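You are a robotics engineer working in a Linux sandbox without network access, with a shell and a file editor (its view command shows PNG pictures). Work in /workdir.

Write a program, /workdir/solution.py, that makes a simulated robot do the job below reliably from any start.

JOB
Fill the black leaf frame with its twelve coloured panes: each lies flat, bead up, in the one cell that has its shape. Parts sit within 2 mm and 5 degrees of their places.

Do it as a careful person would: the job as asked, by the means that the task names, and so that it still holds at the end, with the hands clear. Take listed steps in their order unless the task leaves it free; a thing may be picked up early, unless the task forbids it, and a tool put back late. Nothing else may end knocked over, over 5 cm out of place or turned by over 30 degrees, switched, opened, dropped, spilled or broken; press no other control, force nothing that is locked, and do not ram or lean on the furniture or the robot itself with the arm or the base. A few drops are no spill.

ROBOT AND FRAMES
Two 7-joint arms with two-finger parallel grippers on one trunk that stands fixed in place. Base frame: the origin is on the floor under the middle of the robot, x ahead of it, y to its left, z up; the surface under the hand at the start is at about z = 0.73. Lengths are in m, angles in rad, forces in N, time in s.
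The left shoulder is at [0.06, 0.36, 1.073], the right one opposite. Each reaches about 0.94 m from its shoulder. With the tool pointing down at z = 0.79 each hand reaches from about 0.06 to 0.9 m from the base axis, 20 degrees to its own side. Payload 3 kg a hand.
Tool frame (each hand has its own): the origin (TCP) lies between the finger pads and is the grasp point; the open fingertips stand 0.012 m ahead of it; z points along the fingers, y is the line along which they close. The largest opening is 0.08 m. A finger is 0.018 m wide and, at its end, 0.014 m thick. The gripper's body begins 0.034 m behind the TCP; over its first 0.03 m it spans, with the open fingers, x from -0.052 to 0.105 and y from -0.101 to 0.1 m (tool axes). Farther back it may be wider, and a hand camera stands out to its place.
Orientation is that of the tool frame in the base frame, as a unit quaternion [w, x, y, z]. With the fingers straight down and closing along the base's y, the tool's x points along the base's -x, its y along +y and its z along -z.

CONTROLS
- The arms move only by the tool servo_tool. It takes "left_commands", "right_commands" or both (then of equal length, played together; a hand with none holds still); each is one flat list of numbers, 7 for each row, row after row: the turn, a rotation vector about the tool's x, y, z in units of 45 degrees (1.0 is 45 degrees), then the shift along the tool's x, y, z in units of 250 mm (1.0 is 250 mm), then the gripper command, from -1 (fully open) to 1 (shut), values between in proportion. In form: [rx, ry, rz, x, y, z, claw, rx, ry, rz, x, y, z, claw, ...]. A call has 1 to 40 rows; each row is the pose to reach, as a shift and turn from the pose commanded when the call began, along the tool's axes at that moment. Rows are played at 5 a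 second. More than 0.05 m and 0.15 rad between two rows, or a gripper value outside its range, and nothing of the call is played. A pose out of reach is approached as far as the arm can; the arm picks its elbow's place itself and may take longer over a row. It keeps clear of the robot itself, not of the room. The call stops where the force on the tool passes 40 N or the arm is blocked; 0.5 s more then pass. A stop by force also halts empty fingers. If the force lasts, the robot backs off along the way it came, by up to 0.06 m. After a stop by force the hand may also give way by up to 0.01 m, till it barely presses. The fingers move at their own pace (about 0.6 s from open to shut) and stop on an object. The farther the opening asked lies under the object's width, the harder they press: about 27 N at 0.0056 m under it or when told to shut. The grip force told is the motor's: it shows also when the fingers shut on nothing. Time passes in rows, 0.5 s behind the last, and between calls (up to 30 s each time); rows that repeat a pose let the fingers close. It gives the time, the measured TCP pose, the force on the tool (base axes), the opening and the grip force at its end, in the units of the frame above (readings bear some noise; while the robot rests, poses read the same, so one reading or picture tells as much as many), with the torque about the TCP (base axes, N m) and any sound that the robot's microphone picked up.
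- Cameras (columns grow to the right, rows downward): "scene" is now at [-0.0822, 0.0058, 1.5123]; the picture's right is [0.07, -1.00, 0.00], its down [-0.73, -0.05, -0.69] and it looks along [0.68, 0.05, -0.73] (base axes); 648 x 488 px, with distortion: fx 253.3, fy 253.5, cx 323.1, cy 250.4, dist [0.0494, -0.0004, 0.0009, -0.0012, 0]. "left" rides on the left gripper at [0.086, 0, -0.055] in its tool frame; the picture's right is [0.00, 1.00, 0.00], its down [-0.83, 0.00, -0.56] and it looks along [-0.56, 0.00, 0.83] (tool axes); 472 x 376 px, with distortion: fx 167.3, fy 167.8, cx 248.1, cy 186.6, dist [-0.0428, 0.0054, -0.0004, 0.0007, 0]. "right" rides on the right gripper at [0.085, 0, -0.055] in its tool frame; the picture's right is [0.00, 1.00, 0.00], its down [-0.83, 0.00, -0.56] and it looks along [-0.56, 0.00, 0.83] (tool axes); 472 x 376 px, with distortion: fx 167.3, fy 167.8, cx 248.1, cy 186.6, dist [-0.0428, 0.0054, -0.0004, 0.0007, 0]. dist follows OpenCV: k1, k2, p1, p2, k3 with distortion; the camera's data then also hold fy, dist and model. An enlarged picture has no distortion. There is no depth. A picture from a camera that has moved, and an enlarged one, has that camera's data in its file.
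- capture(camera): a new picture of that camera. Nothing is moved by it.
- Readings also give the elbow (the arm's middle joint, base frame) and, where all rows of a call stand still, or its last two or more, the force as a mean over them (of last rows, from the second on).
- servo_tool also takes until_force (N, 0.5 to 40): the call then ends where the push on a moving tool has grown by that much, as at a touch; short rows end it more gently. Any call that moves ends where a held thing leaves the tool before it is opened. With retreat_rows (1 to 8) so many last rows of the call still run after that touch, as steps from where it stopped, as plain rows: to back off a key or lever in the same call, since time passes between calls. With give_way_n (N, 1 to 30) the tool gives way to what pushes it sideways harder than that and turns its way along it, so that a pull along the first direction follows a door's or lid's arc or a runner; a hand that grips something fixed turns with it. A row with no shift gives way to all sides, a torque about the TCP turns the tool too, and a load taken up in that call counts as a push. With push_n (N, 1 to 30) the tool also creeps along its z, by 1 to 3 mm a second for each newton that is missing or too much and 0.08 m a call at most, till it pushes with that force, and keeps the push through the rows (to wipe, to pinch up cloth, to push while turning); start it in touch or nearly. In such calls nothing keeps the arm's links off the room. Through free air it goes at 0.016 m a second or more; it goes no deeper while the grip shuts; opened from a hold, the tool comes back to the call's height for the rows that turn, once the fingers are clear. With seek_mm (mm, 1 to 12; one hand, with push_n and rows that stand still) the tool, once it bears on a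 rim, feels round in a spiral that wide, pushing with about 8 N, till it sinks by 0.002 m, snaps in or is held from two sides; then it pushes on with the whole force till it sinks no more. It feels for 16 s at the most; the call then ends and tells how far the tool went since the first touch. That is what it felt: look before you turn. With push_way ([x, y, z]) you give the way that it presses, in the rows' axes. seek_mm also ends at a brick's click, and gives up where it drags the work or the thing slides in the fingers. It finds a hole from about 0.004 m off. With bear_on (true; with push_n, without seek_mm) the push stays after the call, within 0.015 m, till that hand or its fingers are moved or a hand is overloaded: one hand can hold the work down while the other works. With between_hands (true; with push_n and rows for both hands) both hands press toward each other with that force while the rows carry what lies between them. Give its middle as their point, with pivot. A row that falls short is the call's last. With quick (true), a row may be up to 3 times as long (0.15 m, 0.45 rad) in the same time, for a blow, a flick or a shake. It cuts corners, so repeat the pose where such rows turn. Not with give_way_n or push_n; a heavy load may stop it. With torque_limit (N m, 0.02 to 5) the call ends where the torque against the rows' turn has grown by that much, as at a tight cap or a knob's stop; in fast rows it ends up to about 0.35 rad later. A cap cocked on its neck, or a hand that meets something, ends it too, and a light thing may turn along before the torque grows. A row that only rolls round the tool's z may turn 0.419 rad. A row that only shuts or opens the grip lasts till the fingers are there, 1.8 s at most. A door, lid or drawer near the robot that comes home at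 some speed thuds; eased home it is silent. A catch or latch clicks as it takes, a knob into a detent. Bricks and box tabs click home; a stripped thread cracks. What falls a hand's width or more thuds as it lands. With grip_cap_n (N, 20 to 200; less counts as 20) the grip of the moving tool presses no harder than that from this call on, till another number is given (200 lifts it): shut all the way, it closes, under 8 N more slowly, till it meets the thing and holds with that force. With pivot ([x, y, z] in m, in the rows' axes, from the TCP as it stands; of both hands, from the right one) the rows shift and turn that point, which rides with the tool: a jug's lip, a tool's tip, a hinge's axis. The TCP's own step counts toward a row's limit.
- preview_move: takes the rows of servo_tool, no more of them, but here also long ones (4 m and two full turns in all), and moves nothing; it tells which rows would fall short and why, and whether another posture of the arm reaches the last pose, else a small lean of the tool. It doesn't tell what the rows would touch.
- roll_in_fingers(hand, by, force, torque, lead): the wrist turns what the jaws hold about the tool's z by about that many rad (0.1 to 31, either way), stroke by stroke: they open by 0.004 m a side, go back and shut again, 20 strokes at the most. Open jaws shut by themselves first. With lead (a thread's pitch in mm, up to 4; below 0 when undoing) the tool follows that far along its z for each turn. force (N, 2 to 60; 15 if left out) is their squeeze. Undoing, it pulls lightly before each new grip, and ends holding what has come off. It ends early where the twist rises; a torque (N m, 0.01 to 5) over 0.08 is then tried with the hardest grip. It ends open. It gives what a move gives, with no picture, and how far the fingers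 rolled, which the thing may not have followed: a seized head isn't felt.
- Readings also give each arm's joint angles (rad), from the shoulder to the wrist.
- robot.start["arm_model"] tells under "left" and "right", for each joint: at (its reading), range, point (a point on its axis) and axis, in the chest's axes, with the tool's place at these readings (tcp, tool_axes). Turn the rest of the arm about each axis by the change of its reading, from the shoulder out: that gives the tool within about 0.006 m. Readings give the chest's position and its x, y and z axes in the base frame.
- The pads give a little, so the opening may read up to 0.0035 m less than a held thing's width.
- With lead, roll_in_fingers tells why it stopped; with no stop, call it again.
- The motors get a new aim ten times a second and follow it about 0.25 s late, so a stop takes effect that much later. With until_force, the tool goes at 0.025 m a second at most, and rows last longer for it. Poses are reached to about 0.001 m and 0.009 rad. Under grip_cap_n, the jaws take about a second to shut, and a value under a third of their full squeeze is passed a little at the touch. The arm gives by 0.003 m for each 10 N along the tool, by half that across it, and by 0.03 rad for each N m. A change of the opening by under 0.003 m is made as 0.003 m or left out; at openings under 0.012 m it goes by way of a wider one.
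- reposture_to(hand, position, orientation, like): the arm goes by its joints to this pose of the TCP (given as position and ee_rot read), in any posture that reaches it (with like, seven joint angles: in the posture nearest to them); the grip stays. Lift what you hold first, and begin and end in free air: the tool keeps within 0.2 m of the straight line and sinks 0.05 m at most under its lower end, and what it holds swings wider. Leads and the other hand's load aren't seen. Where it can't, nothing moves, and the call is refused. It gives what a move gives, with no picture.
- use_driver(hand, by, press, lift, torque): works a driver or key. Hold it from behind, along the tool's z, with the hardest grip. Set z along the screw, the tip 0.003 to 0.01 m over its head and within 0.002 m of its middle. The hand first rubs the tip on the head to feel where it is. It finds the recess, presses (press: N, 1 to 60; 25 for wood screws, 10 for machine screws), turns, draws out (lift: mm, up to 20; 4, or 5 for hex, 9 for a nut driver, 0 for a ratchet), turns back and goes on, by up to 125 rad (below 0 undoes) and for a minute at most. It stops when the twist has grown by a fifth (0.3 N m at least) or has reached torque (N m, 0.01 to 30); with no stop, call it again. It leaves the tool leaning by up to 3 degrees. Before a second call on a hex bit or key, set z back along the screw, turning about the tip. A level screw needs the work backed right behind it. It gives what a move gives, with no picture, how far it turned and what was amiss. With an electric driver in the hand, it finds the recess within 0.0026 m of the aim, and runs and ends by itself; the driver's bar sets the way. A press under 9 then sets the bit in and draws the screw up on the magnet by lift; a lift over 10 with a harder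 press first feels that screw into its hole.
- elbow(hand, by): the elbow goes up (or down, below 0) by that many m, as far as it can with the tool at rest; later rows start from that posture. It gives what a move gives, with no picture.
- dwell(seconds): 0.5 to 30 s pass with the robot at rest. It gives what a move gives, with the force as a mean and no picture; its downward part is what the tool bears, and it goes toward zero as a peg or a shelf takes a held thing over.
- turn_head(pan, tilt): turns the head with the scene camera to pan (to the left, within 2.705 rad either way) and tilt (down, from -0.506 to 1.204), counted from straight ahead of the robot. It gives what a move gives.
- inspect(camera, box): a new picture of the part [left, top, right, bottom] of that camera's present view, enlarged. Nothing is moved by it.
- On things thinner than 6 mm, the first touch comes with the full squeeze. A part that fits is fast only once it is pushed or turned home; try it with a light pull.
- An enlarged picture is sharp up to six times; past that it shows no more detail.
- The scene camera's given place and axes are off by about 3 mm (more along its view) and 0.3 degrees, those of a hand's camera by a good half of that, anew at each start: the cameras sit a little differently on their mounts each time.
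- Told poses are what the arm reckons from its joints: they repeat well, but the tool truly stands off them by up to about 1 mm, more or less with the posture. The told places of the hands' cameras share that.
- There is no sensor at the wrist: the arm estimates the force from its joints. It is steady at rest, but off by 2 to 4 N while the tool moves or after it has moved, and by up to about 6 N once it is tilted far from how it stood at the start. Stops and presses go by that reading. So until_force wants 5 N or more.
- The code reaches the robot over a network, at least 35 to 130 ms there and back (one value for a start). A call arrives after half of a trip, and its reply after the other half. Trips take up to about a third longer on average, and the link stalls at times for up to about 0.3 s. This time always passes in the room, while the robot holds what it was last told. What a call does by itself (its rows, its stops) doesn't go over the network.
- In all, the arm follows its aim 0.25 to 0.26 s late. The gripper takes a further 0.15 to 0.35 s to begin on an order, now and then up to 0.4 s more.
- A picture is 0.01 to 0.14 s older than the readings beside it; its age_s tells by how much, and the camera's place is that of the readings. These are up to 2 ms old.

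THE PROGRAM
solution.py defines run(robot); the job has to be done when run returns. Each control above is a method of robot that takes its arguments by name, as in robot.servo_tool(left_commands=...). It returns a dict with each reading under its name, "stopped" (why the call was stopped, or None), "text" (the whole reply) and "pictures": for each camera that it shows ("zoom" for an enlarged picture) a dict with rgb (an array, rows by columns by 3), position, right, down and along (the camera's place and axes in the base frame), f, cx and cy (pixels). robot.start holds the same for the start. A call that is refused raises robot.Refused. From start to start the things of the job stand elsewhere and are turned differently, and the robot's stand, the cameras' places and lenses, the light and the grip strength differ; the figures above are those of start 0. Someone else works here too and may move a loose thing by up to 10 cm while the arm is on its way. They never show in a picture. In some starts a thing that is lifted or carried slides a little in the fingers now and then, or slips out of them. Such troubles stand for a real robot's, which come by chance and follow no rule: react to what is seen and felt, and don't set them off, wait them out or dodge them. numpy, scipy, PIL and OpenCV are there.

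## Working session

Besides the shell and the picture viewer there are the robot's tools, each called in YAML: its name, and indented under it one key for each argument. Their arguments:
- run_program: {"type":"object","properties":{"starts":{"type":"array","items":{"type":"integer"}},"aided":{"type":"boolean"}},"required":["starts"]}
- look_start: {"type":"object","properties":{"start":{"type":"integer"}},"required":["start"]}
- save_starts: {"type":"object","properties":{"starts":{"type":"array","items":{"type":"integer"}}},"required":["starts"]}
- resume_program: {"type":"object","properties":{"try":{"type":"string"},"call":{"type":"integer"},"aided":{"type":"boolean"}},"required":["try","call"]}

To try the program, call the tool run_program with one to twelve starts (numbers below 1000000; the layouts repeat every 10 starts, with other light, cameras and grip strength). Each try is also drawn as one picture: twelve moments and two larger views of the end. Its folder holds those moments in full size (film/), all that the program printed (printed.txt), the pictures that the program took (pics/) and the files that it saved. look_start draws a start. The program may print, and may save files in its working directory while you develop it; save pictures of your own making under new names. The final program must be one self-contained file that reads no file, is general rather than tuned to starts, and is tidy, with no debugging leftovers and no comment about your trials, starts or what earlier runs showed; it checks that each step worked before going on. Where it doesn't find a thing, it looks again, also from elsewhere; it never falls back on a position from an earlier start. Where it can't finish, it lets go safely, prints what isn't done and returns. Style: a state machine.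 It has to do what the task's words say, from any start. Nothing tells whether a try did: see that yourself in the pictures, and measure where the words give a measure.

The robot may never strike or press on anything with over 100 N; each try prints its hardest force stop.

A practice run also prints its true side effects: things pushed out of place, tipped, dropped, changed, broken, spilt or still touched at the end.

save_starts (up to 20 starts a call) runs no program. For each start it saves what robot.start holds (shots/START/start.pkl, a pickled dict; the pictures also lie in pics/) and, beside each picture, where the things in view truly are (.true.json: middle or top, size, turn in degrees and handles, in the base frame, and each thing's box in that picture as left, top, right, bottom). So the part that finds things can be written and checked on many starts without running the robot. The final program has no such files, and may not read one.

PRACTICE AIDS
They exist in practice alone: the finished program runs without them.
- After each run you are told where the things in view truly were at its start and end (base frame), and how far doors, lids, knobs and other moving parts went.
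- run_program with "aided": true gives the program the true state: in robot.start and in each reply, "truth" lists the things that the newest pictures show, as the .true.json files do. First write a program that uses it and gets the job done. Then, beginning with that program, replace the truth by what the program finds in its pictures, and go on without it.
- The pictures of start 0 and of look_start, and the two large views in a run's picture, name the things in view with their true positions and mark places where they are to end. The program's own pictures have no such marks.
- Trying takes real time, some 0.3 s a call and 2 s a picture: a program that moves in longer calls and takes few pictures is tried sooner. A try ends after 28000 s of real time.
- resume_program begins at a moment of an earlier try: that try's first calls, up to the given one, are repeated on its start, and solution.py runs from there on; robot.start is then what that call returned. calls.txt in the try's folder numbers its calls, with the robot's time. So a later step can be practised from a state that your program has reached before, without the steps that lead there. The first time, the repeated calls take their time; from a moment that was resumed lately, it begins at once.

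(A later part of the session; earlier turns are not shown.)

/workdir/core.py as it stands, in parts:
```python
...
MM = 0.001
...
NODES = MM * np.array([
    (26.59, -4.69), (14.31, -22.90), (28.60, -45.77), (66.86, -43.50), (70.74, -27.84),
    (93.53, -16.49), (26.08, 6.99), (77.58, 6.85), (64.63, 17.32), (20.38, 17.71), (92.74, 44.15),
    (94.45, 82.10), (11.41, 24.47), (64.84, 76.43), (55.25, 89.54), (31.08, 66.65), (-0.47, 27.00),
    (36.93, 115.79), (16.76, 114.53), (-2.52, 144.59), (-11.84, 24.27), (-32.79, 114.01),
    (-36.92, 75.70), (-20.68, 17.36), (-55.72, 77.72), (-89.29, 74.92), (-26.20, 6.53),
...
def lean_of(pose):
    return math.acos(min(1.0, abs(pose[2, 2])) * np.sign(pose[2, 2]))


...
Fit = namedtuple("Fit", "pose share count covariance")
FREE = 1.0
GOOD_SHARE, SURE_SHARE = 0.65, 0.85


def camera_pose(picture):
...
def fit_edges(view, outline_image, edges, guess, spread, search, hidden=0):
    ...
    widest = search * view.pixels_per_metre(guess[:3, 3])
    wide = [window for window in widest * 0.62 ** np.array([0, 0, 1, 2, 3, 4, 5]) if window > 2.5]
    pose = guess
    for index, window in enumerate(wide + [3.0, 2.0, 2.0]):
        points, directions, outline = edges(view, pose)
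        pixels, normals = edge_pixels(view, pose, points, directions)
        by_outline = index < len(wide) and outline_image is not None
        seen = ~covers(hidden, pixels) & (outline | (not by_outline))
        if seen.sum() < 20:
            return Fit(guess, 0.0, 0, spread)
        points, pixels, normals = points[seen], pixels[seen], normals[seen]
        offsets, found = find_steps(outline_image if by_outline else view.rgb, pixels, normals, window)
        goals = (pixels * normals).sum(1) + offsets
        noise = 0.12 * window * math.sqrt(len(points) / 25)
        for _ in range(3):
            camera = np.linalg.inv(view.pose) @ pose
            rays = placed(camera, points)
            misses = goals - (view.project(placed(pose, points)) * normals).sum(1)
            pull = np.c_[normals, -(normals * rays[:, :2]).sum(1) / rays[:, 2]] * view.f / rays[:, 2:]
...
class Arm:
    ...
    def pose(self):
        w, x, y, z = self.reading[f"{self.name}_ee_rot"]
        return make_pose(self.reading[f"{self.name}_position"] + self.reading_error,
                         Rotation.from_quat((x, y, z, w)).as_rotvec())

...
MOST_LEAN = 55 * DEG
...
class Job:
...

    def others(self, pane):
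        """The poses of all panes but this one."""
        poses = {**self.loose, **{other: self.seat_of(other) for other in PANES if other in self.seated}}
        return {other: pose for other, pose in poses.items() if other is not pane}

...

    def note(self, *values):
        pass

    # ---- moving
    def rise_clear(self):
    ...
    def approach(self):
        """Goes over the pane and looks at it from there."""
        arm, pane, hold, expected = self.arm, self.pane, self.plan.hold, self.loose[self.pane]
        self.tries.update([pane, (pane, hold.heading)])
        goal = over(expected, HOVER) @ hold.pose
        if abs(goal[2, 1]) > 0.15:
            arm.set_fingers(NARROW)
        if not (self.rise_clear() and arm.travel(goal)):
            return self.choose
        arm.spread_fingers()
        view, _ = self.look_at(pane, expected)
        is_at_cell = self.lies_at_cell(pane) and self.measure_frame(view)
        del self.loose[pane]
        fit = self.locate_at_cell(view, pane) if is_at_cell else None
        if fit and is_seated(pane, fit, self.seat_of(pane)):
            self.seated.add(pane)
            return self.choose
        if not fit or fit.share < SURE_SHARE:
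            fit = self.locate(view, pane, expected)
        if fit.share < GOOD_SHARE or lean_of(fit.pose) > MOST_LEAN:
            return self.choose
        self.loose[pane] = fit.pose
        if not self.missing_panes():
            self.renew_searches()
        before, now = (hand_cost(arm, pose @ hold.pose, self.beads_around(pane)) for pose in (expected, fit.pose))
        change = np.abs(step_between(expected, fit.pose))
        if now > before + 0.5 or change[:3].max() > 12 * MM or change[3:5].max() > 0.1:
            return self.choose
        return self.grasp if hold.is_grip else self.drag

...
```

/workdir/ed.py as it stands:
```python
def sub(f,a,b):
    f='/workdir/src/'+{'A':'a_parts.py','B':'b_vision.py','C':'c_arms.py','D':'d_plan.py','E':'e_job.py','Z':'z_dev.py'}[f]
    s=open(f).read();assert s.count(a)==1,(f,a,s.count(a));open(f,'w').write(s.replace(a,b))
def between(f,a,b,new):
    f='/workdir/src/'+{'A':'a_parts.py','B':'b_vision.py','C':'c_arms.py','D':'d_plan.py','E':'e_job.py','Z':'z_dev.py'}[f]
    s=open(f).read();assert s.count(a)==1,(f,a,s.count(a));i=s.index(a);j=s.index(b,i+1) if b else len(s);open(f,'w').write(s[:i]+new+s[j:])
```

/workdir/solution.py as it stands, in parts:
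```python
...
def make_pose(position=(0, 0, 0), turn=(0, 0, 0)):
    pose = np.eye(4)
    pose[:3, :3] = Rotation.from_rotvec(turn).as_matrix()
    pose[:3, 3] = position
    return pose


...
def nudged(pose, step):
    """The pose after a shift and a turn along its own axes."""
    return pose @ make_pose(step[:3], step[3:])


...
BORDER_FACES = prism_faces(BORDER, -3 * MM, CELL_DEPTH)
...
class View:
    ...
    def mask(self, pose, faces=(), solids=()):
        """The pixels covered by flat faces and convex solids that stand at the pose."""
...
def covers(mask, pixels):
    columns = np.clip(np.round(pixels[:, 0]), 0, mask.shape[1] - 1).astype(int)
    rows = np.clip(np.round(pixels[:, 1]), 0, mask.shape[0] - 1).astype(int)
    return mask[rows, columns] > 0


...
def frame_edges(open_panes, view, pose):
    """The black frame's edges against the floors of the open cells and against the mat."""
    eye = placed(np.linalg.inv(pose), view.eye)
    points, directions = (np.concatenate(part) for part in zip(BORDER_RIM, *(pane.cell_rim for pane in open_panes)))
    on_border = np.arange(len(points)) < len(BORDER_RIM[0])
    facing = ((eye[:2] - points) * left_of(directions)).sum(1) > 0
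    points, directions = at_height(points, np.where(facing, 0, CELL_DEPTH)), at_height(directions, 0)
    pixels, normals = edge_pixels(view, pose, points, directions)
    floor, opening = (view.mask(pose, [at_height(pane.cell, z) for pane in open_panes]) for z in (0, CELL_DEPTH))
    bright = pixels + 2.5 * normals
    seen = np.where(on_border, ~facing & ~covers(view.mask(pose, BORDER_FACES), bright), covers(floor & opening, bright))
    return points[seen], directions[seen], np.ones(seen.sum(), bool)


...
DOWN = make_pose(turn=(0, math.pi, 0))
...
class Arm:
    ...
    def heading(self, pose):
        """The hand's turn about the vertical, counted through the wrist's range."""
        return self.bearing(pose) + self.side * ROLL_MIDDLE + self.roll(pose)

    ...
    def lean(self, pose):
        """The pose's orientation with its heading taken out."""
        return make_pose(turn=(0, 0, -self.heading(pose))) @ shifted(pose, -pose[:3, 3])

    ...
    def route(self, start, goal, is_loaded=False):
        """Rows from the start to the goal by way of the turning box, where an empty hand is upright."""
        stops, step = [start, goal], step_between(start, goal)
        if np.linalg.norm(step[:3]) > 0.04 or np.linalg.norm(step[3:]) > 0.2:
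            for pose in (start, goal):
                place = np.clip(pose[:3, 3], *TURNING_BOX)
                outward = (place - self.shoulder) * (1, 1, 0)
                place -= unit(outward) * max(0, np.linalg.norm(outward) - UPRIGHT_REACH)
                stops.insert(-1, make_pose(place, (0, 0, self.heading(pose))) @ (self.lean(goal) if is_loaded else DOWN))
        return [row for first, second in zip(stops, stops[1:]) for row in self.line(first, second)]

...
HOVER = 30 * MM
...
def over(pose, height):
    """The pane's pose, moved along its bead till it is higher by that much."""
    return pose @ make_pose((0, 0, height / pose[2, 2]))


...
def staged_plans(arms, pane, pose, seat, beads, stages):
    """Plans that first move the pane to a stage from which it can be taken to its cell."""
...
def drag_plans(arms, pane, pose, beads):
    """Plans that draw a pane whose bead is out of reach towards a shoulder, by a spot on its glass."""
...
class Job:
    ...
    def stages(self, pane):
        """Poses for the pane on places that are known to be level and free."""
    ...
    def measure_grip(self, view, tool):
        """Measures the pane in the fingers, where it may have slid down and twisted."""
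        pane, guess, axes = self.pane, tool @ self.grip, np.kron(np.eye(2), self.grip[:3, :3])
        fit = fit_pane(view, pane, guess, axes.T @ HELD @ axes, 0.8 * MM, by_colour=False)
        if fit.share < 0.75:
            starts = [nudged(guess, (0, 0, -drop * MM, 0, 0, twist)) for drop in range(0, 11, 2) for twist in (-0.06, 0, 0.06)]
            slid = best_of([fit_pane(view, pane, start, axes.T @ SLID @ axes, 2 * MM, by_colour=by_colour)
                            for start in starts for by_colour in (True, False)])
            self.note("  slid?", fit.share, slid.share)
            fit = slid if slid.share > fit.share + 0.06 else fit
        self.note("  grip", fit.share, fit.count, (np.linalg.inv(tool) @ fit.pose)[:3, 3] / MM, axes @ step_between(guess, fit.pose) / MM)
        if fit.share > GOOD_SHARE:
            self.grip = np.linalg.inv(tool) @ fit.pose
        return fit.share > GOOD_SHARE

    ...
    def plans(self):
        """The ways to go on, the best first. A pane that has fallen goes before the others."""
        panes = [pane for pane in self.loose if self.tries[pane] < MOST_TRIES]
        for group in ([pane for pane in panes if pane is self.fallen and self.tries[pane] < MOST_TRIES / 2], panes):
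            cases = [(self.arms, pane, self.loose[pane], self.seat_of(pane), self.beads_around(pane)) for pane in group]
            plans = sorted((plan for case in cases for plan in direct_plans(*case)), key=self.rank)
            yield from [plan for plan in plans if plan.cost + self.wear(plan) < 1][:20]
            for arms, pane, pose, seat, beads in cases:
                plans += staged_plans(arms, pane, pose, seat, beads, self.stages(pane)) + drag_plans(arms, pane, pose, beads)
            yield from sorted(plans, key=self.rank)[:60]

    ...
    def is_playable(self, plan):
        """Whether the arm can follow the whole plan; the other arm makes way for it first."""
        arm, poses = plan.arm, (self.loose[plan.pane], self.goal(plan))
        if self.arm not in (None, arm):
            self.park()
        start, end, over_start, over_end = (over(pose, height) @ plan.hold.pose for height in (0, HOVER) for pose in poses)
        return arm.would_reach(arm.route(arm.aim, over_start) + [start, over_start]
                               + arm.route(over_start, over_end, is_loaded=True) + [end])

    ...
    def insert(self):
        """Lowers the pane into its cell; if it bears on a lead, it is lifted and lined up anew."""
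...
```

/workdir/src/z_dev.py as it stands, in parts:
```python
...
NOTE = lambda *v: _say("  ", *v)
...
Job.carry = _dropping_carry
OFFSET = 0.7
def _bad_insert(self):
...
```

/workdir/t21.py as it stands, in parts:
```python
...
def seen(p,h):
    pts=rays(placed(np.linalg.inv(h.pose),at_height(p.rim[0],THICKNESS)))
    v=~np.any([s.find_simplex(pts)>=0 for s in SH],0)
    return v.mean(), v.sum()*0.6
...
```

```bash
cd /workdir && cat > e8.py <<'EOF'
from ed import *
sub('B','''        if seen.sum() < 20:
            return Fit(guess, 0.0, 0, spread)
''','''        if seen.sum() < 20 or math.dist(pose[:3, 3], guess[:3, 3]) > MOST_STRAY:
            return Fit(guess, 0.0, 0, spread)
''')
sub('B','''GOOD_SHARE, SURE_SHARE = 0.65, 0.85
''','''GOOD_SHARE, SURE_SHARE = 0.65, 0.85
MOST_STRAY = 30 * MM
''')
sub('E','''        if fit.share < GOOD_SHARE or lean_of(fit.pose) > MOST_LEAN:
            return self.choose
''','''        if fit.share < GOOD_SHARE or not self.can_lie(fit.pose):
            return self.choose
''')
sub('E','''    def others(self, pane):
''','''    def can_lie(self, pose):
        """Whether a pane can lie like this, bead up, on the table or leaning on other things."""
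        return lean_of(pose) < MOST_LEAN and -6 * MM < pose[2, 3] - self.table_z < 30 * MM

    def others(self, pane):
''')
EOF
python e8.py && grep -h "fallen" runs/01[1-8]*/log.txt | cut -c1-70 | awk '{print $2,$3,$6,$7}' | sort | tr '\n' ';' | cut -c1-3000; grep -n "fallen" -A0 runs/018_start148/log.txt
```

```text
0.00 0 731.02] 0.00;0.00 0 735.98] 0.00;0.15 53 728.38] 14.09;0.28 62 723.12] 49.80;0.32 26 759.87] 53.62;0.37 52 736.96] 33.43;0.39 150 745.60] 47.89;0.41 108 751.54] 45.17;0.41 71 738.43] 29.11;0.42 66 752.14] 41.27;0.42 95 734.28] 20.17;0.43 106 765.33] 31.20;0.44 169 750.12] 35.58;0.45 116 726.78] 29.33;0.45 124 737.72] 55.12;0.47 190 733.56] 43.06;0.47 64 751.27] 35.64;0.48 119 728.24] 33.51;0.48 169 759.37] 20.53;0.49 56 751.85] 33.65;0.49 96 760.57] 23.25;0.50 115 740.44] 20.65;0.50 126 726.95] 31.16;0.50 169 735.92] 0.05;0.50 170 748.21] 46.30;0.51 114 725.26] 6.42;0.51 128 719.11] 33.27;0.51 154 726.61] 31.69;0.51 186 726.99] 48.50;0.54 129 734.90] 34.00;0.54 249 717.93] 22.51;0.54 55 779.46] 73.60;0.55 160 763.97] 20.56;0.55 173 702.32] 43.33;0.55 189 731.89] 31.42;0.56 147 747.01] 35.53;0.56 153 743.25] 34.24;0.56 158 743.04] 40.87;0.56 218 734.67] 18.09;0.57 100 759.75] 26.35;0.57 118 732.97] 41.23;0.57 84 749.10] 18.20;0.57 88 762.66] 12.08;0.58 136 730.80] 36.52;0.59 147 748.41] 36.39;0.60 117 758.09] 47.75;0.60 158 736.50] 40.12;0.60 56 743.85] 24.84;0.60 87 733.14] 40.90;0.61 188 746.69] 44.43;0.61 80 747.68] 36.57;0.62 188 746.54] 44.76;0.62 211 735.27] 16.26;0.62 283 759.00] 22.98;0.62 54 704.79] 41.20;0.63 232 735.87] 0.40;0.64 143 721.22] 55.90;0.64 301 742.14] 4.09;0.66 149 755.66] 43.70;0.66 218 742.76] 32.48;0.66 408 732.14] 3.71;0.67 305 746.65] 55.96;0.67 76 744.78] 37.00;0.67 88 177.72] 43.28;0.68 321 744.97] 58.07;0.68 387 732.15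] 4.39;0.69 197 736.75] 0.39;0.70 196 742.28] 1.30;0.70 202 743.26] 1.66;0.70 357 746.18] 6.13;0.71 27 758.27] 72.46;0.71 76 745.05] 38.62;0.72 246 732.79] 36.56;0.72 251 738.28] 4.58;0.73 163 737.90] 47.10;0.73 191 732.15] 27.80;0.73 310 737.26] 2.84;0.73 322 736.62] 4.00;0.74 100 729.57] 54.22;0.74 208 738.46] 7.11;0.74 249 740.10] 0.48;0.74 250 738.49] 4.53;0.74 279 736.72] 4.54;0.74 303 738.72] 9.03;0.74 462 736.34] 0.12;0.75 158 740.16] 0.68;0.75 457 738.42] 2.96;0.75 80 757.17] 50.94;0.76 173 728.44] 0.51;0.77 268 738.26] 6.76;0.78 140 750.03] 86.46;0.78 179 729.10] 0.78;0.78 202 738.63] 7.48;0.78 274 737.85] 5.84;0.78 344 738.73] 4.37;0.79 226 729.03] 0.97;0.80 160 728.59] 0.92;0.80 325 737.92] 3.96;0.81 347 738.55] 8.93;0.81 450 737.31] 3.22;0.82 260 738.72] 6.51;0.82 319 729.56] 0.40;0.82 501 738.58] 2.91;0.83 122 722.89] 66.16;0.83 264 730.48] 0.39;0.83 277 729.64] 0.88;0.83 345 739.60] 0.27;0.83 370 744.88] 7.82;0.83 394 737.38] 4.42;0.84 146 730.47] 0.94;0.84 237 740.95] 3.29;0.84 240 728.74] 1.12;0.84 360 739.03] 3.94;0.84 377 738.88] 4.35;0.84 509 738.17] 3.09;0.85 145 742.19] 59.25;0.85 190 728.75] 0.36;0.85 232 730.78] 0.49;0.85 241 730.18] 0.66;0.85 296 730.46] 0.95;0.85 299 731.26] 0.72;0.85 371 739.00] 9.46;0.86 117 735.80] 16.05;0.86 207 729.85] 11.86;0.86 59 736.64] 21.64;0.87 149 751.22] 47.94;0.88 122 741.40] 38.11;0.88 176 729.88] 0.54;0.88 346 737.39] 17.01;0.88 371 741.00] 0.56;0.88 523 746.52] 28.50;0.88 70 759.08] 55.27;0.88 86 725.74] 1.69;0.89 74 715.96] 28.79;0.90 
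321:   fallen 0.85 371 [715.79 68.18 739.00] 9.46
--
561:   fallen 0.91 124 [819.15 -152.85 731.35] 0.65
--
612:   fallen 0.85 241 [891.12 -221.04 730.18] 0.66
```

```bash
cd /workdir && cat > build.py <<'EOF'
import glob,sys,re
s=''.join(open(f).read() for f in sorted(glob.glob('/workdir/src/[a-y]_*.py')))
s=s.replace('#NODES#\n',open('/workdir/src/nodes.txt').read()).rstrip('\n')+'\n'
open('/workdir/core.py','w').write(s)
if len(sys.argv)>1:
    if sys.argv[1]=='dev': s+=open('/workdir/src/z_dev.py').read()
    else:
        s=s.replace('    def note(self, *values):\n        pass\n\n','')
        s=re.sub(r'(?m)^ *(self\.note\(|NOTE\(|self\.miss = ).*\n','',s)
        assert 'note' not in s.lower() and '.miss ' not in s
    open('/workdir/solution.py','w').write(s)
EOF
sed -i 's/^OFFSET = 0.7/OFFSET = 0.0/' src/z_dev.py
python build.py final && python - <<'EOF'
import ast,re,collections
s=open('/workdir/solution.py').read()
t=ast.parse(s)
names=collections.Counter(re.findall(r'[A-Za-z_][A-Za-z_0-9]*',s))
print([n for n,c in names.items() if c==1 and (n.isupper() or re.search(r'def %s\b|self\.%s = |^%s = '%(n,n,n),s,re.M))])
print(max(len(l) for l in s.split('\n')), len(s.split('\n')), sum(len(l)>120 for l in s.split('\n')))
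for i,l in enumerate(s.split('\n')):
    if len(l)>120: print(i+1,len(l),l.strip()[:80])
EOF
python -m pyflakes solution.py 2>&1 | head; sed -n 18,36p solution.py
```

```text
['INTER_LINEAR', 'BORDER_REPLICATE', 'COLOR_RGB2HSV', 'TM_CCORR', 'INTER_AREA', 'MORPH_CLOSE']
127 1395 5
360 121 seen = np.where(on_border, ~facing & ~covers(view.mask(pose, BORDER_FACES), brig
692 121 stops.insert(-1, make_pose(place, (0, 0, self.heading(pose))) @ (self.lean(goal)
1086 127 starts = [nudged(guess, (0, 0, -drop * MM, 0, 0, twist)) for drop in range(0, 11
1134 125 plans += staged_plans(arms, pane, pose, seat, beads, self.stages(pane)) + drag_p
1150 123 start, end, over_start, over_end = (over(pose, height) @ plan.hold.pose for heig
python3.13: No module named pyflakes

# ------------------------------------------------------------------------------- the parts
# The frame's axes: origin on the floor of the heart cell, y towards the leaf's tip, z up.
# NODES are the corners of the leads' middle lines. A pane has the axes of the frame, with
# the origin under its bead.
NODES = MM * np.array([
    (26.59, -4.69), (14.31, -22.90), (28.60, -45.77), (66.86, -43.50), (70.74, -27.84),
    (93.53, -16.49), (26.08, 6.99), (77.58, 6.85), (64.63, 17.32), (20.38, 17.71), (92.74, 44.15),
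    (94.45, 82.10), (11.41, 24.47), (64.84, 76.43), (55.25, 89.54), (31.08, 66.65), (-0.47, 27.00),
    (36.93, 115.79), (16.76, 114.53), (-2.52, 144.59), (-11.84, 24.27), (-32.79, 114.01),
    (-36.92, 75.70), (-20.68, 17.36), (-55.72, 77.72), (-89.29, 74.92), (-26.20, 6.53),
    (-80.26, 47.48), (-91.20, 35.47), (-69.06, 17.22), (-26.20, -6.53), (-72.11, 7.67),
    (-68.90, -4.76), (-83.72, -20.87), (-14.31, -22.90), (-59.24, -38.81), (-30.90, -49.44),
    (-8.79, -25.53), (8.79, -25.53), (-5.96, -55.55), (4.53, -86.14), (23.56, -81.96),
    (12.67, -54.61),
])
PANE_LIST = [
    ("right foot", "green", [0, 1, 2, 3, 4, 5]),
    ("right lower", "yellow", [6, 0, 5, 7, 8]),
```

```bash
cd /workdir && cat > e9.py <<'EOF'
from ed import *
sub('B','''    seen = np.where(on_border, ~facing & ~covers(view.mask(pose, BORDER_FACES), bright), covers(floor & opening, bright))
''','''    against_mat = ~facing & ~covers(view.mask(pose, BORDER_FACES), bright)
    seen = np.where(on_border, against_mat, covers(floor & opening, bright))
''')
sub('C','''                stops.insert(-1, make_pose(place, (0, 0, self.heading(pose))) @ (self.lean(goal) if is_loaded else DOWN))
''','''                lean = self.lean(goal) if is_loaded else DOWN
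                stops.insert(-1, make_pose(place, (0, 0, self.heading(pose))) @ lean)
''')
sub('E','''            starts = [nudged(guess, (0, 0, -drop * MM, 0, 0, twist)) for drop in range(0, 11, 2) for twist in (-0.06, 0, 0.06)]
''','''            starts = [nudged(guess, (0, 0, -drop * MM, 0, 0, twist))
                      for drop in range(0, 11, 2) for twist in (-0.06, 0, 0.06)]
''')
sub('E','''                plans += staged_plans(arms, pane, pose, seat, beads, self.stages(pane)) + drag_plans(arms, pane, pose, beads)
''','''                plans += staged_plans(arms, pane, pose, seat, beads, self.stages(pane))
                plans += drag_plans(arms, pane, pose, beads)
''')
sub('E','''        start, end, over_start, over_end = (over(pose, height) @ plan.hold.pose for height in (0, HOVER) for pose in poses)
''','''        start, end = (pose @ plan.hold.pose for pose in poses)
        over_start, over_end = (over(pose, HOVER) @ plan.hold.pose for pose in poses)
''')
EOF
python e9.py && python build.py final && python -c "import solution" && cp solution.py final_v1.py && echo built
```

```text
built
```

run_program:
  starts: [200,201,202,203,204,205,206,207,208,209]

```text
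start 200: the program ran to its end; ended at 456 s after 295 calls; force stops 0; side effects: none; picture: runs/019_start200/film.png
truly, at the start (base frame, m): leaf pane middle [0.533, -0.236, 0.739], turned -11.0 degrees; leaf pane middle [0.716, 0.188, 0.739], turned -173.0 degrees; leaf pane middle [0.701, -0.255, 0.739], turned 141.0 degrees; leaf pane middle [0.872, 0.282, 0.739], turned 135.0 degrees; leaf pane middle [0.84, -0.162, 0.739], turned -102.0 degrees; leaf pane middle [0.682, 0.254, 0.739], turned 85.0 degrees; leaf pane middle [0.695, -0.176, 0.739], turned 38.0 degrees; leaf pane middle [0.845, 0.191, 0.739], turned 32.0 degrees; leaf pane middle [0.528, 0.147, 0.739], turned 112.0 degrees; leaf pane middle [0.484, -0.074, 0.739], turned -82.0 degrees; leaf pane middle [0.6, 0.174, 0.739], turned 68.0 degrees; leaf pane middle [0.794, -0.256, 0.74], turned 71.0 degrees; letter s block middle [0.675, 0.385, 0.742], turned -65.0 degrees; leaf frame middle [0.71, 0.008, 0.736], turned -90.0 degrees; large silicone mat middle [0.71, 0.01, 0.731], turned -90.0 degrees; letter n block middle [0.61, 0.445, 0.742], turned -165.0 degrees
truly, at the end (base frame, m): leaf pane middle [0.654, -0.041, 0.745], turned -90.0 degrees; leaf pane middle [0.681, -0.048, 0.745], turned -90.0 degrees; leaf pane middle [0.723, -0.049, 0.745], turned -90.0 degrees; leaf pane middle [0.734, -0.04, 0.745], turned -90.0 degrees; leaf pane middle [0.761, -0.007, 0.745], turned -90.0 degrees; leaf pane middle [0.764, 0.029, 0.745], turned -90.0 degrees; leaf pane middle [0.729, 0.058, 0.745], turned -91.0 degrees; leaf pane middle [0.717, 0.067, 0.745], turned -90.0 degrees; leaf pane middle [0.679, 0.061, 0.745], turned -90.0 degrees; leaf pane middle [0.652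, 0.058, 0.745], turned -90.0 degrees; leaf pane middle [0.681, 0.01, 0.745], turned -90.0 degrees; leaf pane middle [0.623, 0.004, 0.745], turned -90.0 degrees; brass lock middle [0.6, 0.535, 0.741], turned -75.0 degrees; letter n block middle [0.61, 0.445, 0.742], turned -165.0 degrees; iron chase middle [0.69, 0.61, 0.742], turned -90.0 degrees; letter s block middle [0.675, 0.385, 0.742], turned -65.0 degrees

start 201: the program ran to its end; ended at 473 s after 301 calls; force stops 0; side effects: none; picture: runs/019_start201/film.png
truly, at the start (base frame, m): leaf pane middle [0.491, -0.153, 0.739], turned 5.0 degrees; leaf pane middle [0.667, 0.217, 0.739], turned -163.0 degrees; leaf pane middle [0.702, -0.253, 0.739], turned 144.0 degrees; leaf pane middle [0.91, 0.139, 0.739], turned 147.0 degrees; leaf pane middle [0.821, -0.159, 0.739], turned -87.0 degrees; leaf pane middle [0.698, 0.28, 0.739], turned 96.0 degrees; leaf pane middle [0.69, -0.174, 0.739], turned 39.0 degrees; leaf pane middle [0.822, 0.199, 0.739], turned 43.0 degrees; leaf pane middle [0.568, 0.255, 0.739], turned 103.0 degrees; leaf pane middle [0.586, -0.174, 0.739], turned -96.0 degrees; leaf pane middle [0.556, 0.172, 0.739], turned 73.0 degrees; leaf pane middle [0.855, -0.244, 0.74], turned 73.0 degrees; leaf frame middle [0.71, 0.009, 0.736], turned -90.0 degrees; large silicone mat middle [0.71, 0.01, 0.731], turned -90.0 degrees; letter s block middle [0.675, 0.385, 0.742], turned -65.0 degrees; letter n block middle [0.61, 0.445, 0.742], turned -165.0 degrees
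truly, at the end (base frame, m): leaf pane middle [0.654, -0.04, 0.745], turned -90.0 degrees; leaf pane middle [0.681, -0.048, 0.745], turned -89.0 degrees; leaf pane middle [0.722, -0.048, 0.745], turned -90.0 degrees; leaf pane middle [0.734, -0.039, 0.745], turned -90.0 degrees; leaf pane middle [0.762, -0.007, 0.745], turned -90.0 degrees; leaf pane middle [0.764, 0.029, 0.745], turned -90.0 degrees; leaf pane middle [0.73, 0.059, 0.745], turned -90.0 degrees; leaf pane middle [0.717, 0.067, 0.745], turned -90.0 degrees; leaf pane middle [0.68, 0.062, 0.745], turned -90.0 degrees; leaf pane middle [0.652, 0.058, 0.745], turned -90.0 degrees; leaf pane middle [0.68, 0.01, 0.745], turned -90.0 degrees; leaf pane middle [0.624, 0.003, 0.745], turned -90.0 degrees; brass lock middle [0.6, 0.535, 0.741], turned -75.0 degrees; letter n block middle [0.61, 0.445, 0.742], turned -165.0 degrees; iron chase middle [0.69, 0.61, 0.742], turned -90.0 degrees; letter s block middle [0.675, 0.385, 0.742], turned -65.0 degrees

start 202: the program ran to its end; ended at 479 s after 293 calls; force stops 0; side effects: none; picture: runs/019_start202/film.png
truly, at the start (base frame, m): leaf pane middle [0.533, -0.208, 0.739], turned 1.0 degrees; leaf pane middle [0.69, 0.244, 0.739], turned 160.0 degrees; leaf pane middle [0.655, -0.203, 0.739], turned 144.0 degrees; leaf pane middle [0.896, 0.24, 0.739], turned 155.0 degrees; leaf pane middle [0.779, -0.12, 0.739], turned -86.0 degrees; leaf pane middle [0.651, 0.327, 0.739], turned 68.0 degrees; leaf pane middle [0.645, -0.125, 0.739], turned 38.0 degrees; leaf pane middle [0.787, 0.257, 0.739], turned 55.0 degrees; leaf pane middle [0.484, 0.232, 0.739], turned 116.0 degrees; leaf pane middle [0.543, -0.12, 0.739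], turned -105.0 degrees; leaf pane middle [0.453, 0.101, 0.739], turned 108.0 degrees; leaf pane middle [0.835, -0.189, 0.74], turned 112.0 degrees; leaf frame middle [0.66, 0.059, 0.736], turned -90.0 degrees; large silicone mat middle [0.66, 0.06, 0.731], turned -90.0 degrees; letter s block middle [0.625, 0.435, 0.742], turned -65.0 degrees
truly, at the end (base frame, m): leaf pane middle [0.604, 0.01, 0.745], turned -90.0 degrees; leaf pane middle [0.632, 0.002, 0.745], turned -90.0 degrees; leaf pane middle [0.672, 0.001, 0.745], turned -90.0 degrees; leaf pane middle [0.684, 0.011, 0.745], turned -90.0 degrees; leaf pane middle [0.711, 0.043, 0.745], turned -89.0 degrees; leaf pane middle [0.713, 0.079, 0.745], turned -90.0 degrees; leaf pane middle [0.68, 0.109, 0.745], turned -90.0 degrees; leaf pane middle [0.667, 0.117, 0.745], turned -90.0 degrees; leaf pane middle [0.629, 0.112, 0.745], turned -90.0 degrees; leaf pane middle [0.602, 0.108, 0.745], turned -90.0 degrees; leaf pane middle [0.631, 0.06, 0.745], turned -90.0 degrees; leaf pane middle [0.574, 0.053, 0.745], turned -90.0 degrees; brass lock middle [0.55, 0.585, 0.741], turned -75.0 degrees; letter n block middle [0.56, 0.495, 0.742], turned -165.0 degrees; letter s block middle [0.625, 0.435, 0.742], turned -65.0 degrees; iron chase middle [0.64, 0.66, 0.742], turned -90.0 degrees

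start 203: the program ran to its end; ended at 494 s after 315 calls; force stops 0; side effects: none; picture: runs/019_start203/film.png
truly, at the start (base frame, m): leaf pane middle [0.498, -0.204, 0.739], turned 7.0 degrees; leaf pane middle [0.674, 0.261, 0.739], turned -139.0 degrees; leaf pane middle [0.652, -0.204, 0.739], turned 144.0 degrees; leaf pane middle [0.902, 0.277, 0.739], turned 160.0 degrees; leaf pane middle [0.774, -0.136, 0.739], turned -95.0 degrees; leaf pane middle [0.63, 0.339, 0.739], turned 104.0 degrees; leaf pane middle [0.645, -0.126, 0.739], turned 38.0 degrees; leaf pane middle [0.896, 0.125, 0.739], turned 22.0 degrees; leaf pane middle [0.508, 0.334, 0.739], turned 117.0 degrees; leaf pane middle [0.467, 0.006, 0.739], turned -127.0 degrees; leaf pane middle [0.487, 0.209, 0.739], turned 80.0 degrees; leaf pane middle [0.75, -0.23, 0.74], turned 91.0 degrees; letter s block middle [0.625, 0.435, 0.742], turned -65.0 degrees; letter n block middle [0.56, 0.495, 0.742], turned -165.0 degrees; letter a block middle [0.7, 0.48, 0.742], turned 80.0 degrees; leaf frame middle [0.66, 0.058, 0.736], turned -90.0 degrees
truly, at the end (base frame, m): leaf pane middle [0.604, 0.009, 0.745], turned -90.0 degrees; leaf pane middle [0.631, 0.001, 0.745], turned -90.0 degrees; leaf pane middle [0.673, 0.001, 0.745], turned -90.0 degrees; leaf pane middle [0.684, 0.011, 0.745], turned -90.0 degrees; leaf pane middle [0.711, 0.042, 0.745], turned -90.0 degrees; leaf pane middle [0.714, 0.079, 0.745], turned -90.0 degrees; leaf pane middle [0.679, 0.109, 0.745], turned -90.0 degrees; leaf pane middle [0.668, 0.117, 0.745], turned -90.0 degrees; leaf pane middle [0.63, 0.112, 0.745], turned -91.0 degrees; leaf pane middle [0.602, 0.107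, 0.745], turned -90.0 degrees; leaf pane middle [0.631, 0.06, 0.745], turned -90.0 degrees; leaf pane middle [0.573, 0.054, 0.745], turned -91.0 degrees; brass lock middle [0.55, 0.585, 0.741], turned -75.0 degrees; letter n block middle [0.56, 0.495, 0.742], turned -165.0 degrees; letter s block middle [0.625, 0.435, 0.742], turned -65.0 degrees; iron chase middle [0.64, 0.66, 0.742], turned -90.0 degrees

start 204: the program ran to its end; ended at 535 s after 329 calls; force stops 0; side effects: none; picture: runs/019_start204/film.png
truly, at the start (base frame, m): leaf pane middle [0.544, -0.195, 0.739], turned -17.0 degrees; leaf pane middle [0.686, 0.237, 0.739], turned -169.0 degrees; leaf pane middle [0.652, -0.204, 0.739], turned 144.0 degrees; leaf pane middle [0.887, 0.238, 0.739], turned 122.0 degrees; leaf pane middle [0.878, -0.044, 0.739], turned -93.0 degrees; leaf pane middle [0.63, 0.309, 0.739], turned 81.0 degrees; leaf pane middle [0.645, -0.126, 0.739], turned 38.0 degrees; leaf pane middle [0.777, 0.278, 0.739], turned 49.0 degrees; leaf pane middle [0.518, 0.289, 0.739], turned 113.0 degrees; leaf pane middle [0.434, -0.056, 0.739], turned -76.0 degrees; leaf pane middle [0.474, 0.193, 0.739], turned 54.0 degrees; leaf pane middle [0.756, -0.175, 0.74], turned 120.0 degrees; leaf frame middle [0.66, 0.058, 0.736], turned -90.0 degrees; large silicone mat middle [0.66, 0.06, 0.731], turned -90.0 degrees; letter s block middle [0.625, 0.435, 0.742], turned -65.0 degrees; letter a block middle [0.7, 0.48, 0.742], turned 80.0 degrees
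truly, at the end (base frame, m): leaf pane middle [0.604, 0.01, 0.745], turned -90.0 degrees; leaf pane middle [0.631, 0.002, 0.745], turned -90.0 degrees; leaf pane middle [0.673, 0.001, 0.745], turned -90.0 degrees; leaf pane middle [0.684, 0.011, 0.745], turned -90.0 degrees; leaf pane middle [0.711, 0.042, 0.745], turned -90.0 degrees; leaf pane middle [0.714, 0.079, 0.745], turned -90.0 degrees; leaf pane middle [0.679, 0.109, 0.745], turned -90.0 degrees; leaf pane middle [0.667, 0.117, 0.745], turned -90.0 degrees; leaf pane middle [0.629, 0.112, 0.745], turned -90.0 degrees; leaf pane middle [0.602, 0.108, 0.745], turned -90.0 degrees; leaf pane middle [0.63, 0.06, 0.745], turned -90.0 degrees; leaf pane middle [0.574, 0.053, 0.745], turned -90.0 degrees; brass lock middle [0.55, 0.585, 0.741], turned -75.0 degrees; letter n block middle [0.56, 0.495, 0.742], turned -165.0 degrees; letter s block middle [0.625, 0.435, 0.742], turned -65.0 degrees; iron chase middle [0.64, 0.66, 0.742], turned -90.0 degrees

start 205: the program ran to its end; ended at 474 s after 303 calls; force stops 0; side effects: none; picture: runs/019_start205/film.png
truly, at the start (base frame, m): leaf pane middle [0.452, -0.172, 0.739], turned -10.0 degrees; leaf pane middle [0.654, 0.229, 0.739], turned -156.0 degrees; leaf pane middle [0.652, -0.203, 0.739], turned 144.0 degrees; leaf pane middle [0.897, 0.255, 0.739], turned 164.0 degrees; leaf pane middle [0.825, -0.112, 0.739], turned -80.0 degrees; leaf pane middle [0.654, 0.323, 0.739], turned 113.0 degrees; leaf pane middle [0.645, -0.125, 0.739], turned 38.0 degrees; leaf pane middle [0.786, 0.281, 0.739], turned 40.0 degrees; leaf pane middle [0.548, 0.328, 0.739], turned 66.0 degrees; leaf pane middle [0.538, -0.119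, 0.739], turned -102.0 degrees; leaf pane middle [0.525, 0.229, 0.739], turned 77.0 degrees; leaf pane middle [0.801, -0.184, 0.74], turned 92.0 degrees; leaf frame middle [0.66, 0.059, 0.736], turned -90.0 degrees; large silicone mat middle [0.66, 0.06, 0.731], turned -90.0 degrees; letter s block middle [0.625, 0.435, 0.742], turned -65.0 degrees; letter n block middle [0.56, 0.495, 0.742], turned -165.0 degrees
truly, at the end (base frame, m): leaf pane middle [0.604, 0.01, 0.745], turned -90.0 degrees; leaf pane middle [0.631, 0.002, 0.745], turned -89.0 degrees; leaf pane middle [0.673, 0.001, 0.745], turned -90.0 degrees; leaf pane middle [0.684, 0.011, 0.745], turned -90.0 degrees; leaf pane middle [0.711, 0.043, 0.745], turned -90.0 degrees; leaf pane middle [0.713, 0.079, 0.745], turned -90.0 degrees; leaf pane middle [0.679, 0.109, 0.745], turned -90.0 degrees; leaf pane middle [0.667, 0.117, 0.745], turned -90.0 degrees; leaf pane middle [0.629, 0.112, 0.745], turned -90.0 degrees; leaf pane middle [0.602, 0.108, 0.745], turned -90.0 degrees; leaf pane middle [0.631, 0.06, 0.745], turned -90.0 degrees; leaf pane middle [0.573, 0.054, 0.745], turned -90.0 degrees; brass lock middle [0.55, 0.585, 0.741], turned -75.0 degrees; letter n block middle [0.56, 0.495, 0.742], turned -165.0 degrees; letter s block middle [0.625, 0.435, 0.742], turned -65.0 degrees; iron chase middle [0.64, 0.66, 0.742], turned -90.0 degrees

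start 206: the program ran to its end; ended at 531 s after 333 calls; force stops 0; side effects: none; picture: runs/019_start206/film.png
truly, at the start (base frame, m): leaf pane middle [0.588, -0.239, 0.739], turned 0.0 degrees; leaf pane middle [0.659, 0.23, 0.739], turned -145.0 degrees; leaf pane middle [0.702, -0.253, 0.739], turned 144.0 degrees; leaf pane middle [0.808, 0.285, 0.739], turned 151.0 degrees; leaf pane middle [0.85, -0.161, 0.739], turned -94.0 degrees; leaf pane middle [0.692, 0.309, 0.739], turned 91.0 degrees; leaf pane middle [0.709, -0.174, 0.739], turned 37.0 degrees; leaf pane middle [0.863, 0.191, 0.739], turned 30.0 degrees; leaf pane middle [0.544, 0.24, 0.739], turned 109.0 degrees; leaf pane middle [0.537, -0.122, 0.739], turned -87.0 degrees; leaf pane middle [0.473, 0.069, 0.739], turned 104.0 degrees; leaf pane middle [0.884, -0.235, 0.74], turned 108.0 degrees; leaf frame middle [0.71, 0.009, 0.736], turned -90.0 degrees; large silicone mat middle [0.71, 0.01, 0.731], turned -90.0 degrees; letter s block middle [0.675, 0.385, 0.742], turned -65.0 degrees; letter a block middle [0.75, 0.43, 0.742], turned 80.0 degrees
truly, at the end (base frame, m): leaf pane middle [0.654, -0.041, 0.745], turned -90.0 degrees; leaf pane middle [0.681, -0.048, 0.745], turned -90.0 degrees; leaf pane middle [0.723, -0.049, 0.745], turned -90.0 degrees; leaf pane middle [0.734, -0.039, 0.745], turned -90.0 degrees; leaf pane middle [0.762, -0.007, 0.745], turned -90.0 degrees; leaf pane middle [0.763, 0.029, 0.745], turned -90.0 degrees; leaf pane middle [0.729, 0.059, 0.745], turned -90.0 degrees; leaf pane middle [0.717, 0.066, 0.745], turned -90.0 degrees; leaf pane middle [0.679, 0.062, 0.745], turned -91.0 degrees; leaf pane middle [0.651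, 0.058, 0.745], turned -90.0 degrees; leaf pane middle [0.681, 0.01, 0.745], turned -90.0 degrees; leaf pane middle [0.624, 0.003, 0.745], turned -89.0 degrees; brass lock middle [0.6, 0.535, 0.741], turned -75.0 degrees; letter n block middle [0.61, 0.445, 0.742], turned -165.0 degrees; iron chase middle [0.69, 0.61, 0.742], turned -90.0 degrees; letter s block middle [0.675, 0.385, 0.742], turned -65.0 degrees

start 207: the program ran to its end; ended at 509 s after 321 calls; force stops 0; side effects: none; picture: runs/019_start207/film.png
truly, at the start (base frame, m): leaf pane middle [0.558, -0.264, 0.739], turned -3.0 degrees; leaf pane middle [0.701, 0.185, 0.739], turned -160.0 degrees; leaf pane middle [0.727, -0.258, 0.739], turned 144.0 degrees; leaf pane middle [0.876, 0.303, 0.739], turned 108.0 degrees; leaf pane middle [0.829, -0.158, 0.739], turned -98.0 degrees; leaf pane middle [0.696, 0.289, 0.739], turned 79.0 degrees; leaf pane middle [0.687, -0.175, 0.739], turned 39.0 degrees; leaf pane middle [0.822, 0.196, 0.739], turned 31.0 degrees; leaf pane middle [0.522, 0.19, 0.739], turned 123.0 degrees; leaf pane middle [0.505, -0.089, 0.739], turned -123.0 degrees; leaf pane middle [0.502, 0.087, 0.739], turned 49.0 degrees; leaf pane middle [0.922, -0.219, 0.74], turned 102.0 degrees; letter s block middle [0.675, 0.385, 0.742], turned -65.0 degrees; leaf frame middle [0.71, 0.008, 0.736], turned -90.0 degrees; letter n block middle [0.61, 0.445, 0.742], turned -165.0 degrees; large silicone mat middle [0.71, 0.01, 0.731], turned -90.0 degrees
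truly, at the end (base frame, m): leaf pane middle [0.654, -0.04, 0.745], turned -90.0 degrees; leaf pane middle [0.681, -0.049, 0.745], turned -90.0 degrees; leaf pane middle [0.723, -0.049, 0.745], turned -90.0 degrees; leaf pane middle [0.734, -0.039, 0.745], turned -90.0 degrees; leaf pane middle [0.761, -0.008, 0.745], turned -90.0 degrees; leaf pane middle [0.763, 0.029, 0.745], turned -90.0 degrees; leaf pane middle [0.729, 0.059, 0.745], turned -90.0 degrees; leaf pane middle [0.717, 0.067, 0.745], turned -90.0 degrees; leaf pane middle [0.679, 0.061, 0.745], turned -90.0 degrees; leaf pane middle [0.652, 0.058, 0.745], turned -90.0 degrees; leaf pane middle [0.681, 0.01, 0.745], turned -90.0 degrees; leaf pane middle [0.623, 0.003, 0.745], turned -89.0 degrees; brass lock middle [0.6, 0.535, 0.741], turned -75.0 degrees; letter n block middle [0.61, 0.445, 0.742], turned -165.0 degrees; iron chase middle [0.69, 0.61, 0.742], turned -90.0 degrees; letter s block middle [0.675, 0.385, 0.742], turned -65.0 degrees

start 208: the program ran to its end; ended at 502 s after 313 calls; force stops 0; side effects: none; picture: runs/019_start208/film.png
truly, at the start (base frame, m): leaf pane middle [0.494, -0.155, 0.739], turned 4.0 degrees; leaf pane middle [0.736, 0.18, 0.739], turned -172.0 degrees; leaf pane middle [0.702, -0.254, 0.739], turned 144.0 degrees; leaf pane middle [0.821, 0.278, 0.739], turned 154.0 degrees; leaf pane middle [0.866, -0.155, 0.739], turned -87.0 degrees; leaf pane middle [0.692, 0.258, 0.739], turned 97.0 degrees; leaf pane middle [0.695, -0.176, 0.739], turned 38.0 degrees; leaf pane middle [0.83, 0.193, 0.739], turned 35.0 degrees; leaf pane middle [0.514, 0.253, 0.739], turned 79.0 degrees; leaf pane middle [0.519, -0.029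, 0.739], turned -129.0 degrees; leaf pane middle [0.489, 0.111, 0.739], turned 47.0 degrees; leaf pane middle [0.921, -0.228, 0.74], turned 111.0 degrees; letter s block middle [0.675, 0.385, 0.742], turned -65.0 degrees; letter n block middle [0.61, 0.445, 0.742], turned -165.0 degrees; leaf frame middle [0.71, 0.008, 0.736], turned -90.0 degrees; large silicone mat middle [0.71, 0.01, 0.731], turned -90.0 degrees
truly, at the end (base frame, m): leaf pane middle [0.654, -0.04, 0.745], turned -90.0 degrees; leaf pane middle [0.681, -0.048, 0.745], turned -89.0 degrees; leaf pane middle [0.722, -0.049, 0.745], turned -90.0 degrees; leaf pane middle [0.734, -0.04, 0.745], turned -89.0 degrees; leaf pane middle [0.761, -0.008, 0.745], turned -90.0 degrees; leaf pane middle [0.764, 0.029, 0.745], turned -90.0 degrees; leaf pane middle [0.729, 0.059, 0.745], turned -90.0 degrees; leaf pane middle [0.718, 0.067, 0.745], turned -90.0 degrees; leaf pane middle [0.679, 0.062, 0.745], turned -90.0 degrees; leaf pane middle [0.652, 0.058, 0.745], turned -90.0 degrees; leaf pane middle [0.681, 0.01, 0.745], turned -90.0 degrees; leaf pane middle [0.623, 0.003, 0.745], turned -89.0 degrees; brass lock middle [0.6, 0.535, 0.741], turned -75.0 degrees; letter n block middle [0.61, 0.445, 0.742], turned -165.0 degrees; iron chase middle [0.69, 0.61, 0.742], turned -90.0 degrees; letter s block middle [0.675, 0.385, 0.742], turned -65.0 degrees

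start 209: the program ran to its end; ended at 507 s after 321 calls; force stops 0; side effects: none; picture: runs/019_start209/film.png
truly, at the start (base frame, m): leaf pane middle [0.514, -0.142, 0.739], turned 30.0 degrees; leaf pane middle [0.698, 0.209, 0.739], turned -151.0 degrees; leaf pane middle [0.702, -0.253, 0.739], turned 144.0 degrees; leaf pane middle [0.913, 0.184, 0.739], turned 132.0 degrees; leaf pane middle [0.891, -0.161, 0.739], turned -78.0 degrees; leaf pane middle [0.711, 0.279, 0.739], turned 87.0 degrees; leaf pane middle [0.694, -0.173, 0.739], turned 37.0 degrees; leaf pane middle [0.826, 0.222, 0.739], turned 33.0 degrees; leaf pane middle [0.531, 0.259, 0.739], turned 124.0 degrees; leaf pane middle [0.603, -0.188, 0.739], turned -85.0 degrees; leaf pane middle [0.506, 0.092, 0.739], turned 58.0 degrees; leaf pane middle [0.836, -0.27, 0.74], turned 86.0 degrees; leaf frame middle [0.71, 0.009, 0.736], turned -90.0 degrees; large silicone mat middle [0.71, 0.01, 0.731], turned -90.0 degrees; letter s block middle [0.675, 0.385, 0.742], turned -65.0 degrees; letter n block middle [0.61, 0.445, 0.742], turned -165.0 degrees
truly, at the end (base frame, m): leaf pane middle [0.655, -0.041, 0.745], turned -90.0 degrees; leaf pane middle [0.681, -0.048, 0.745], turned -89.0 degrees; leaf pane middle [0.723, -0.049, 0.745], turned -90.0 degrees; leaf pane middle [0.734, -0.039, 0.745], turned -89.0 degrees; leaf pane middle [0.761, -0.007, 0.745], turned -90.0 degrees; leaf pane middle [0.763, 0.03, 0.745], turned -90.0 degrees; leaf pane middle [0.73, 0.059, 0.745], turned -90.0 degrees; leaf pane middle [0.717, 0.067, 0.745], turned -90.0 degrees; leaf pane middle [0.679, 0.062, 0.745], turned -90.0 degrees; leaf pane middle [0.651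, 0.058, 0.745], turned -90.0 degrees; leaf pane middle [0.681, 0.01, 0.745], turned -90.0 degrees; leaf pane middle [0.623, 0.003, 0.745], turned -90.0 degrees; brass lock middle [0.6, 0.535, 0.741], turned -75.0 degrees; letter n block middle [0.61, 0.445, 0.742], turned -165.0 degrees; iron chase middle [0.69, 0.61, 0.742], turned -90.0 degrees; letter s block middle [0.675, 0.385, 0.742], turned -65.0 degrees
```

```bash
cd /workdir && wc -c runs/019_*/printed.txt; ls runs/019_start204; ls runs/019_start204/film; head -12 runs/019_start204/calls.txt | cut -c1-200
```

```text
0 runs/019_start200/printed.txt
0 runs/019_start201/printed.txt
0 runs/019_start202/printed.txt
0 runs/019_start203/printed.txt
0 runs/019_start204/printed.txt
0 runs/019_start205/printed.txt
0 runs/019_start206/printed.txt
0 runs/019_start207/printed.txt
0 runs/019_start208/printed.txt
0 runs/019_start209/printed.txt
0 total
calls.txt
film
film.png
pics
printed.txt
solution.py
00_0s.png
01_30s.png
02_56s.png
03_79s.png
04_105s.png
05_140s.png
06_179s.png
07_230s.png
08_286s.png
09_363s.png
10_450s.png
11_535s.png
1 3.6 s servo_tool
2 7.0 s servo_tool
3 7.1 s inspect
4 7.2 s inspect
5 17.9 s preview_move
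6 23.7 s servo_tool
7 23.7 s inspect
8 28.1 s servo_tool
9 28.2 s inspect
10 30.2 s servo_tool
11 30.3 s inspect
12 35.7 s servo_tool
```

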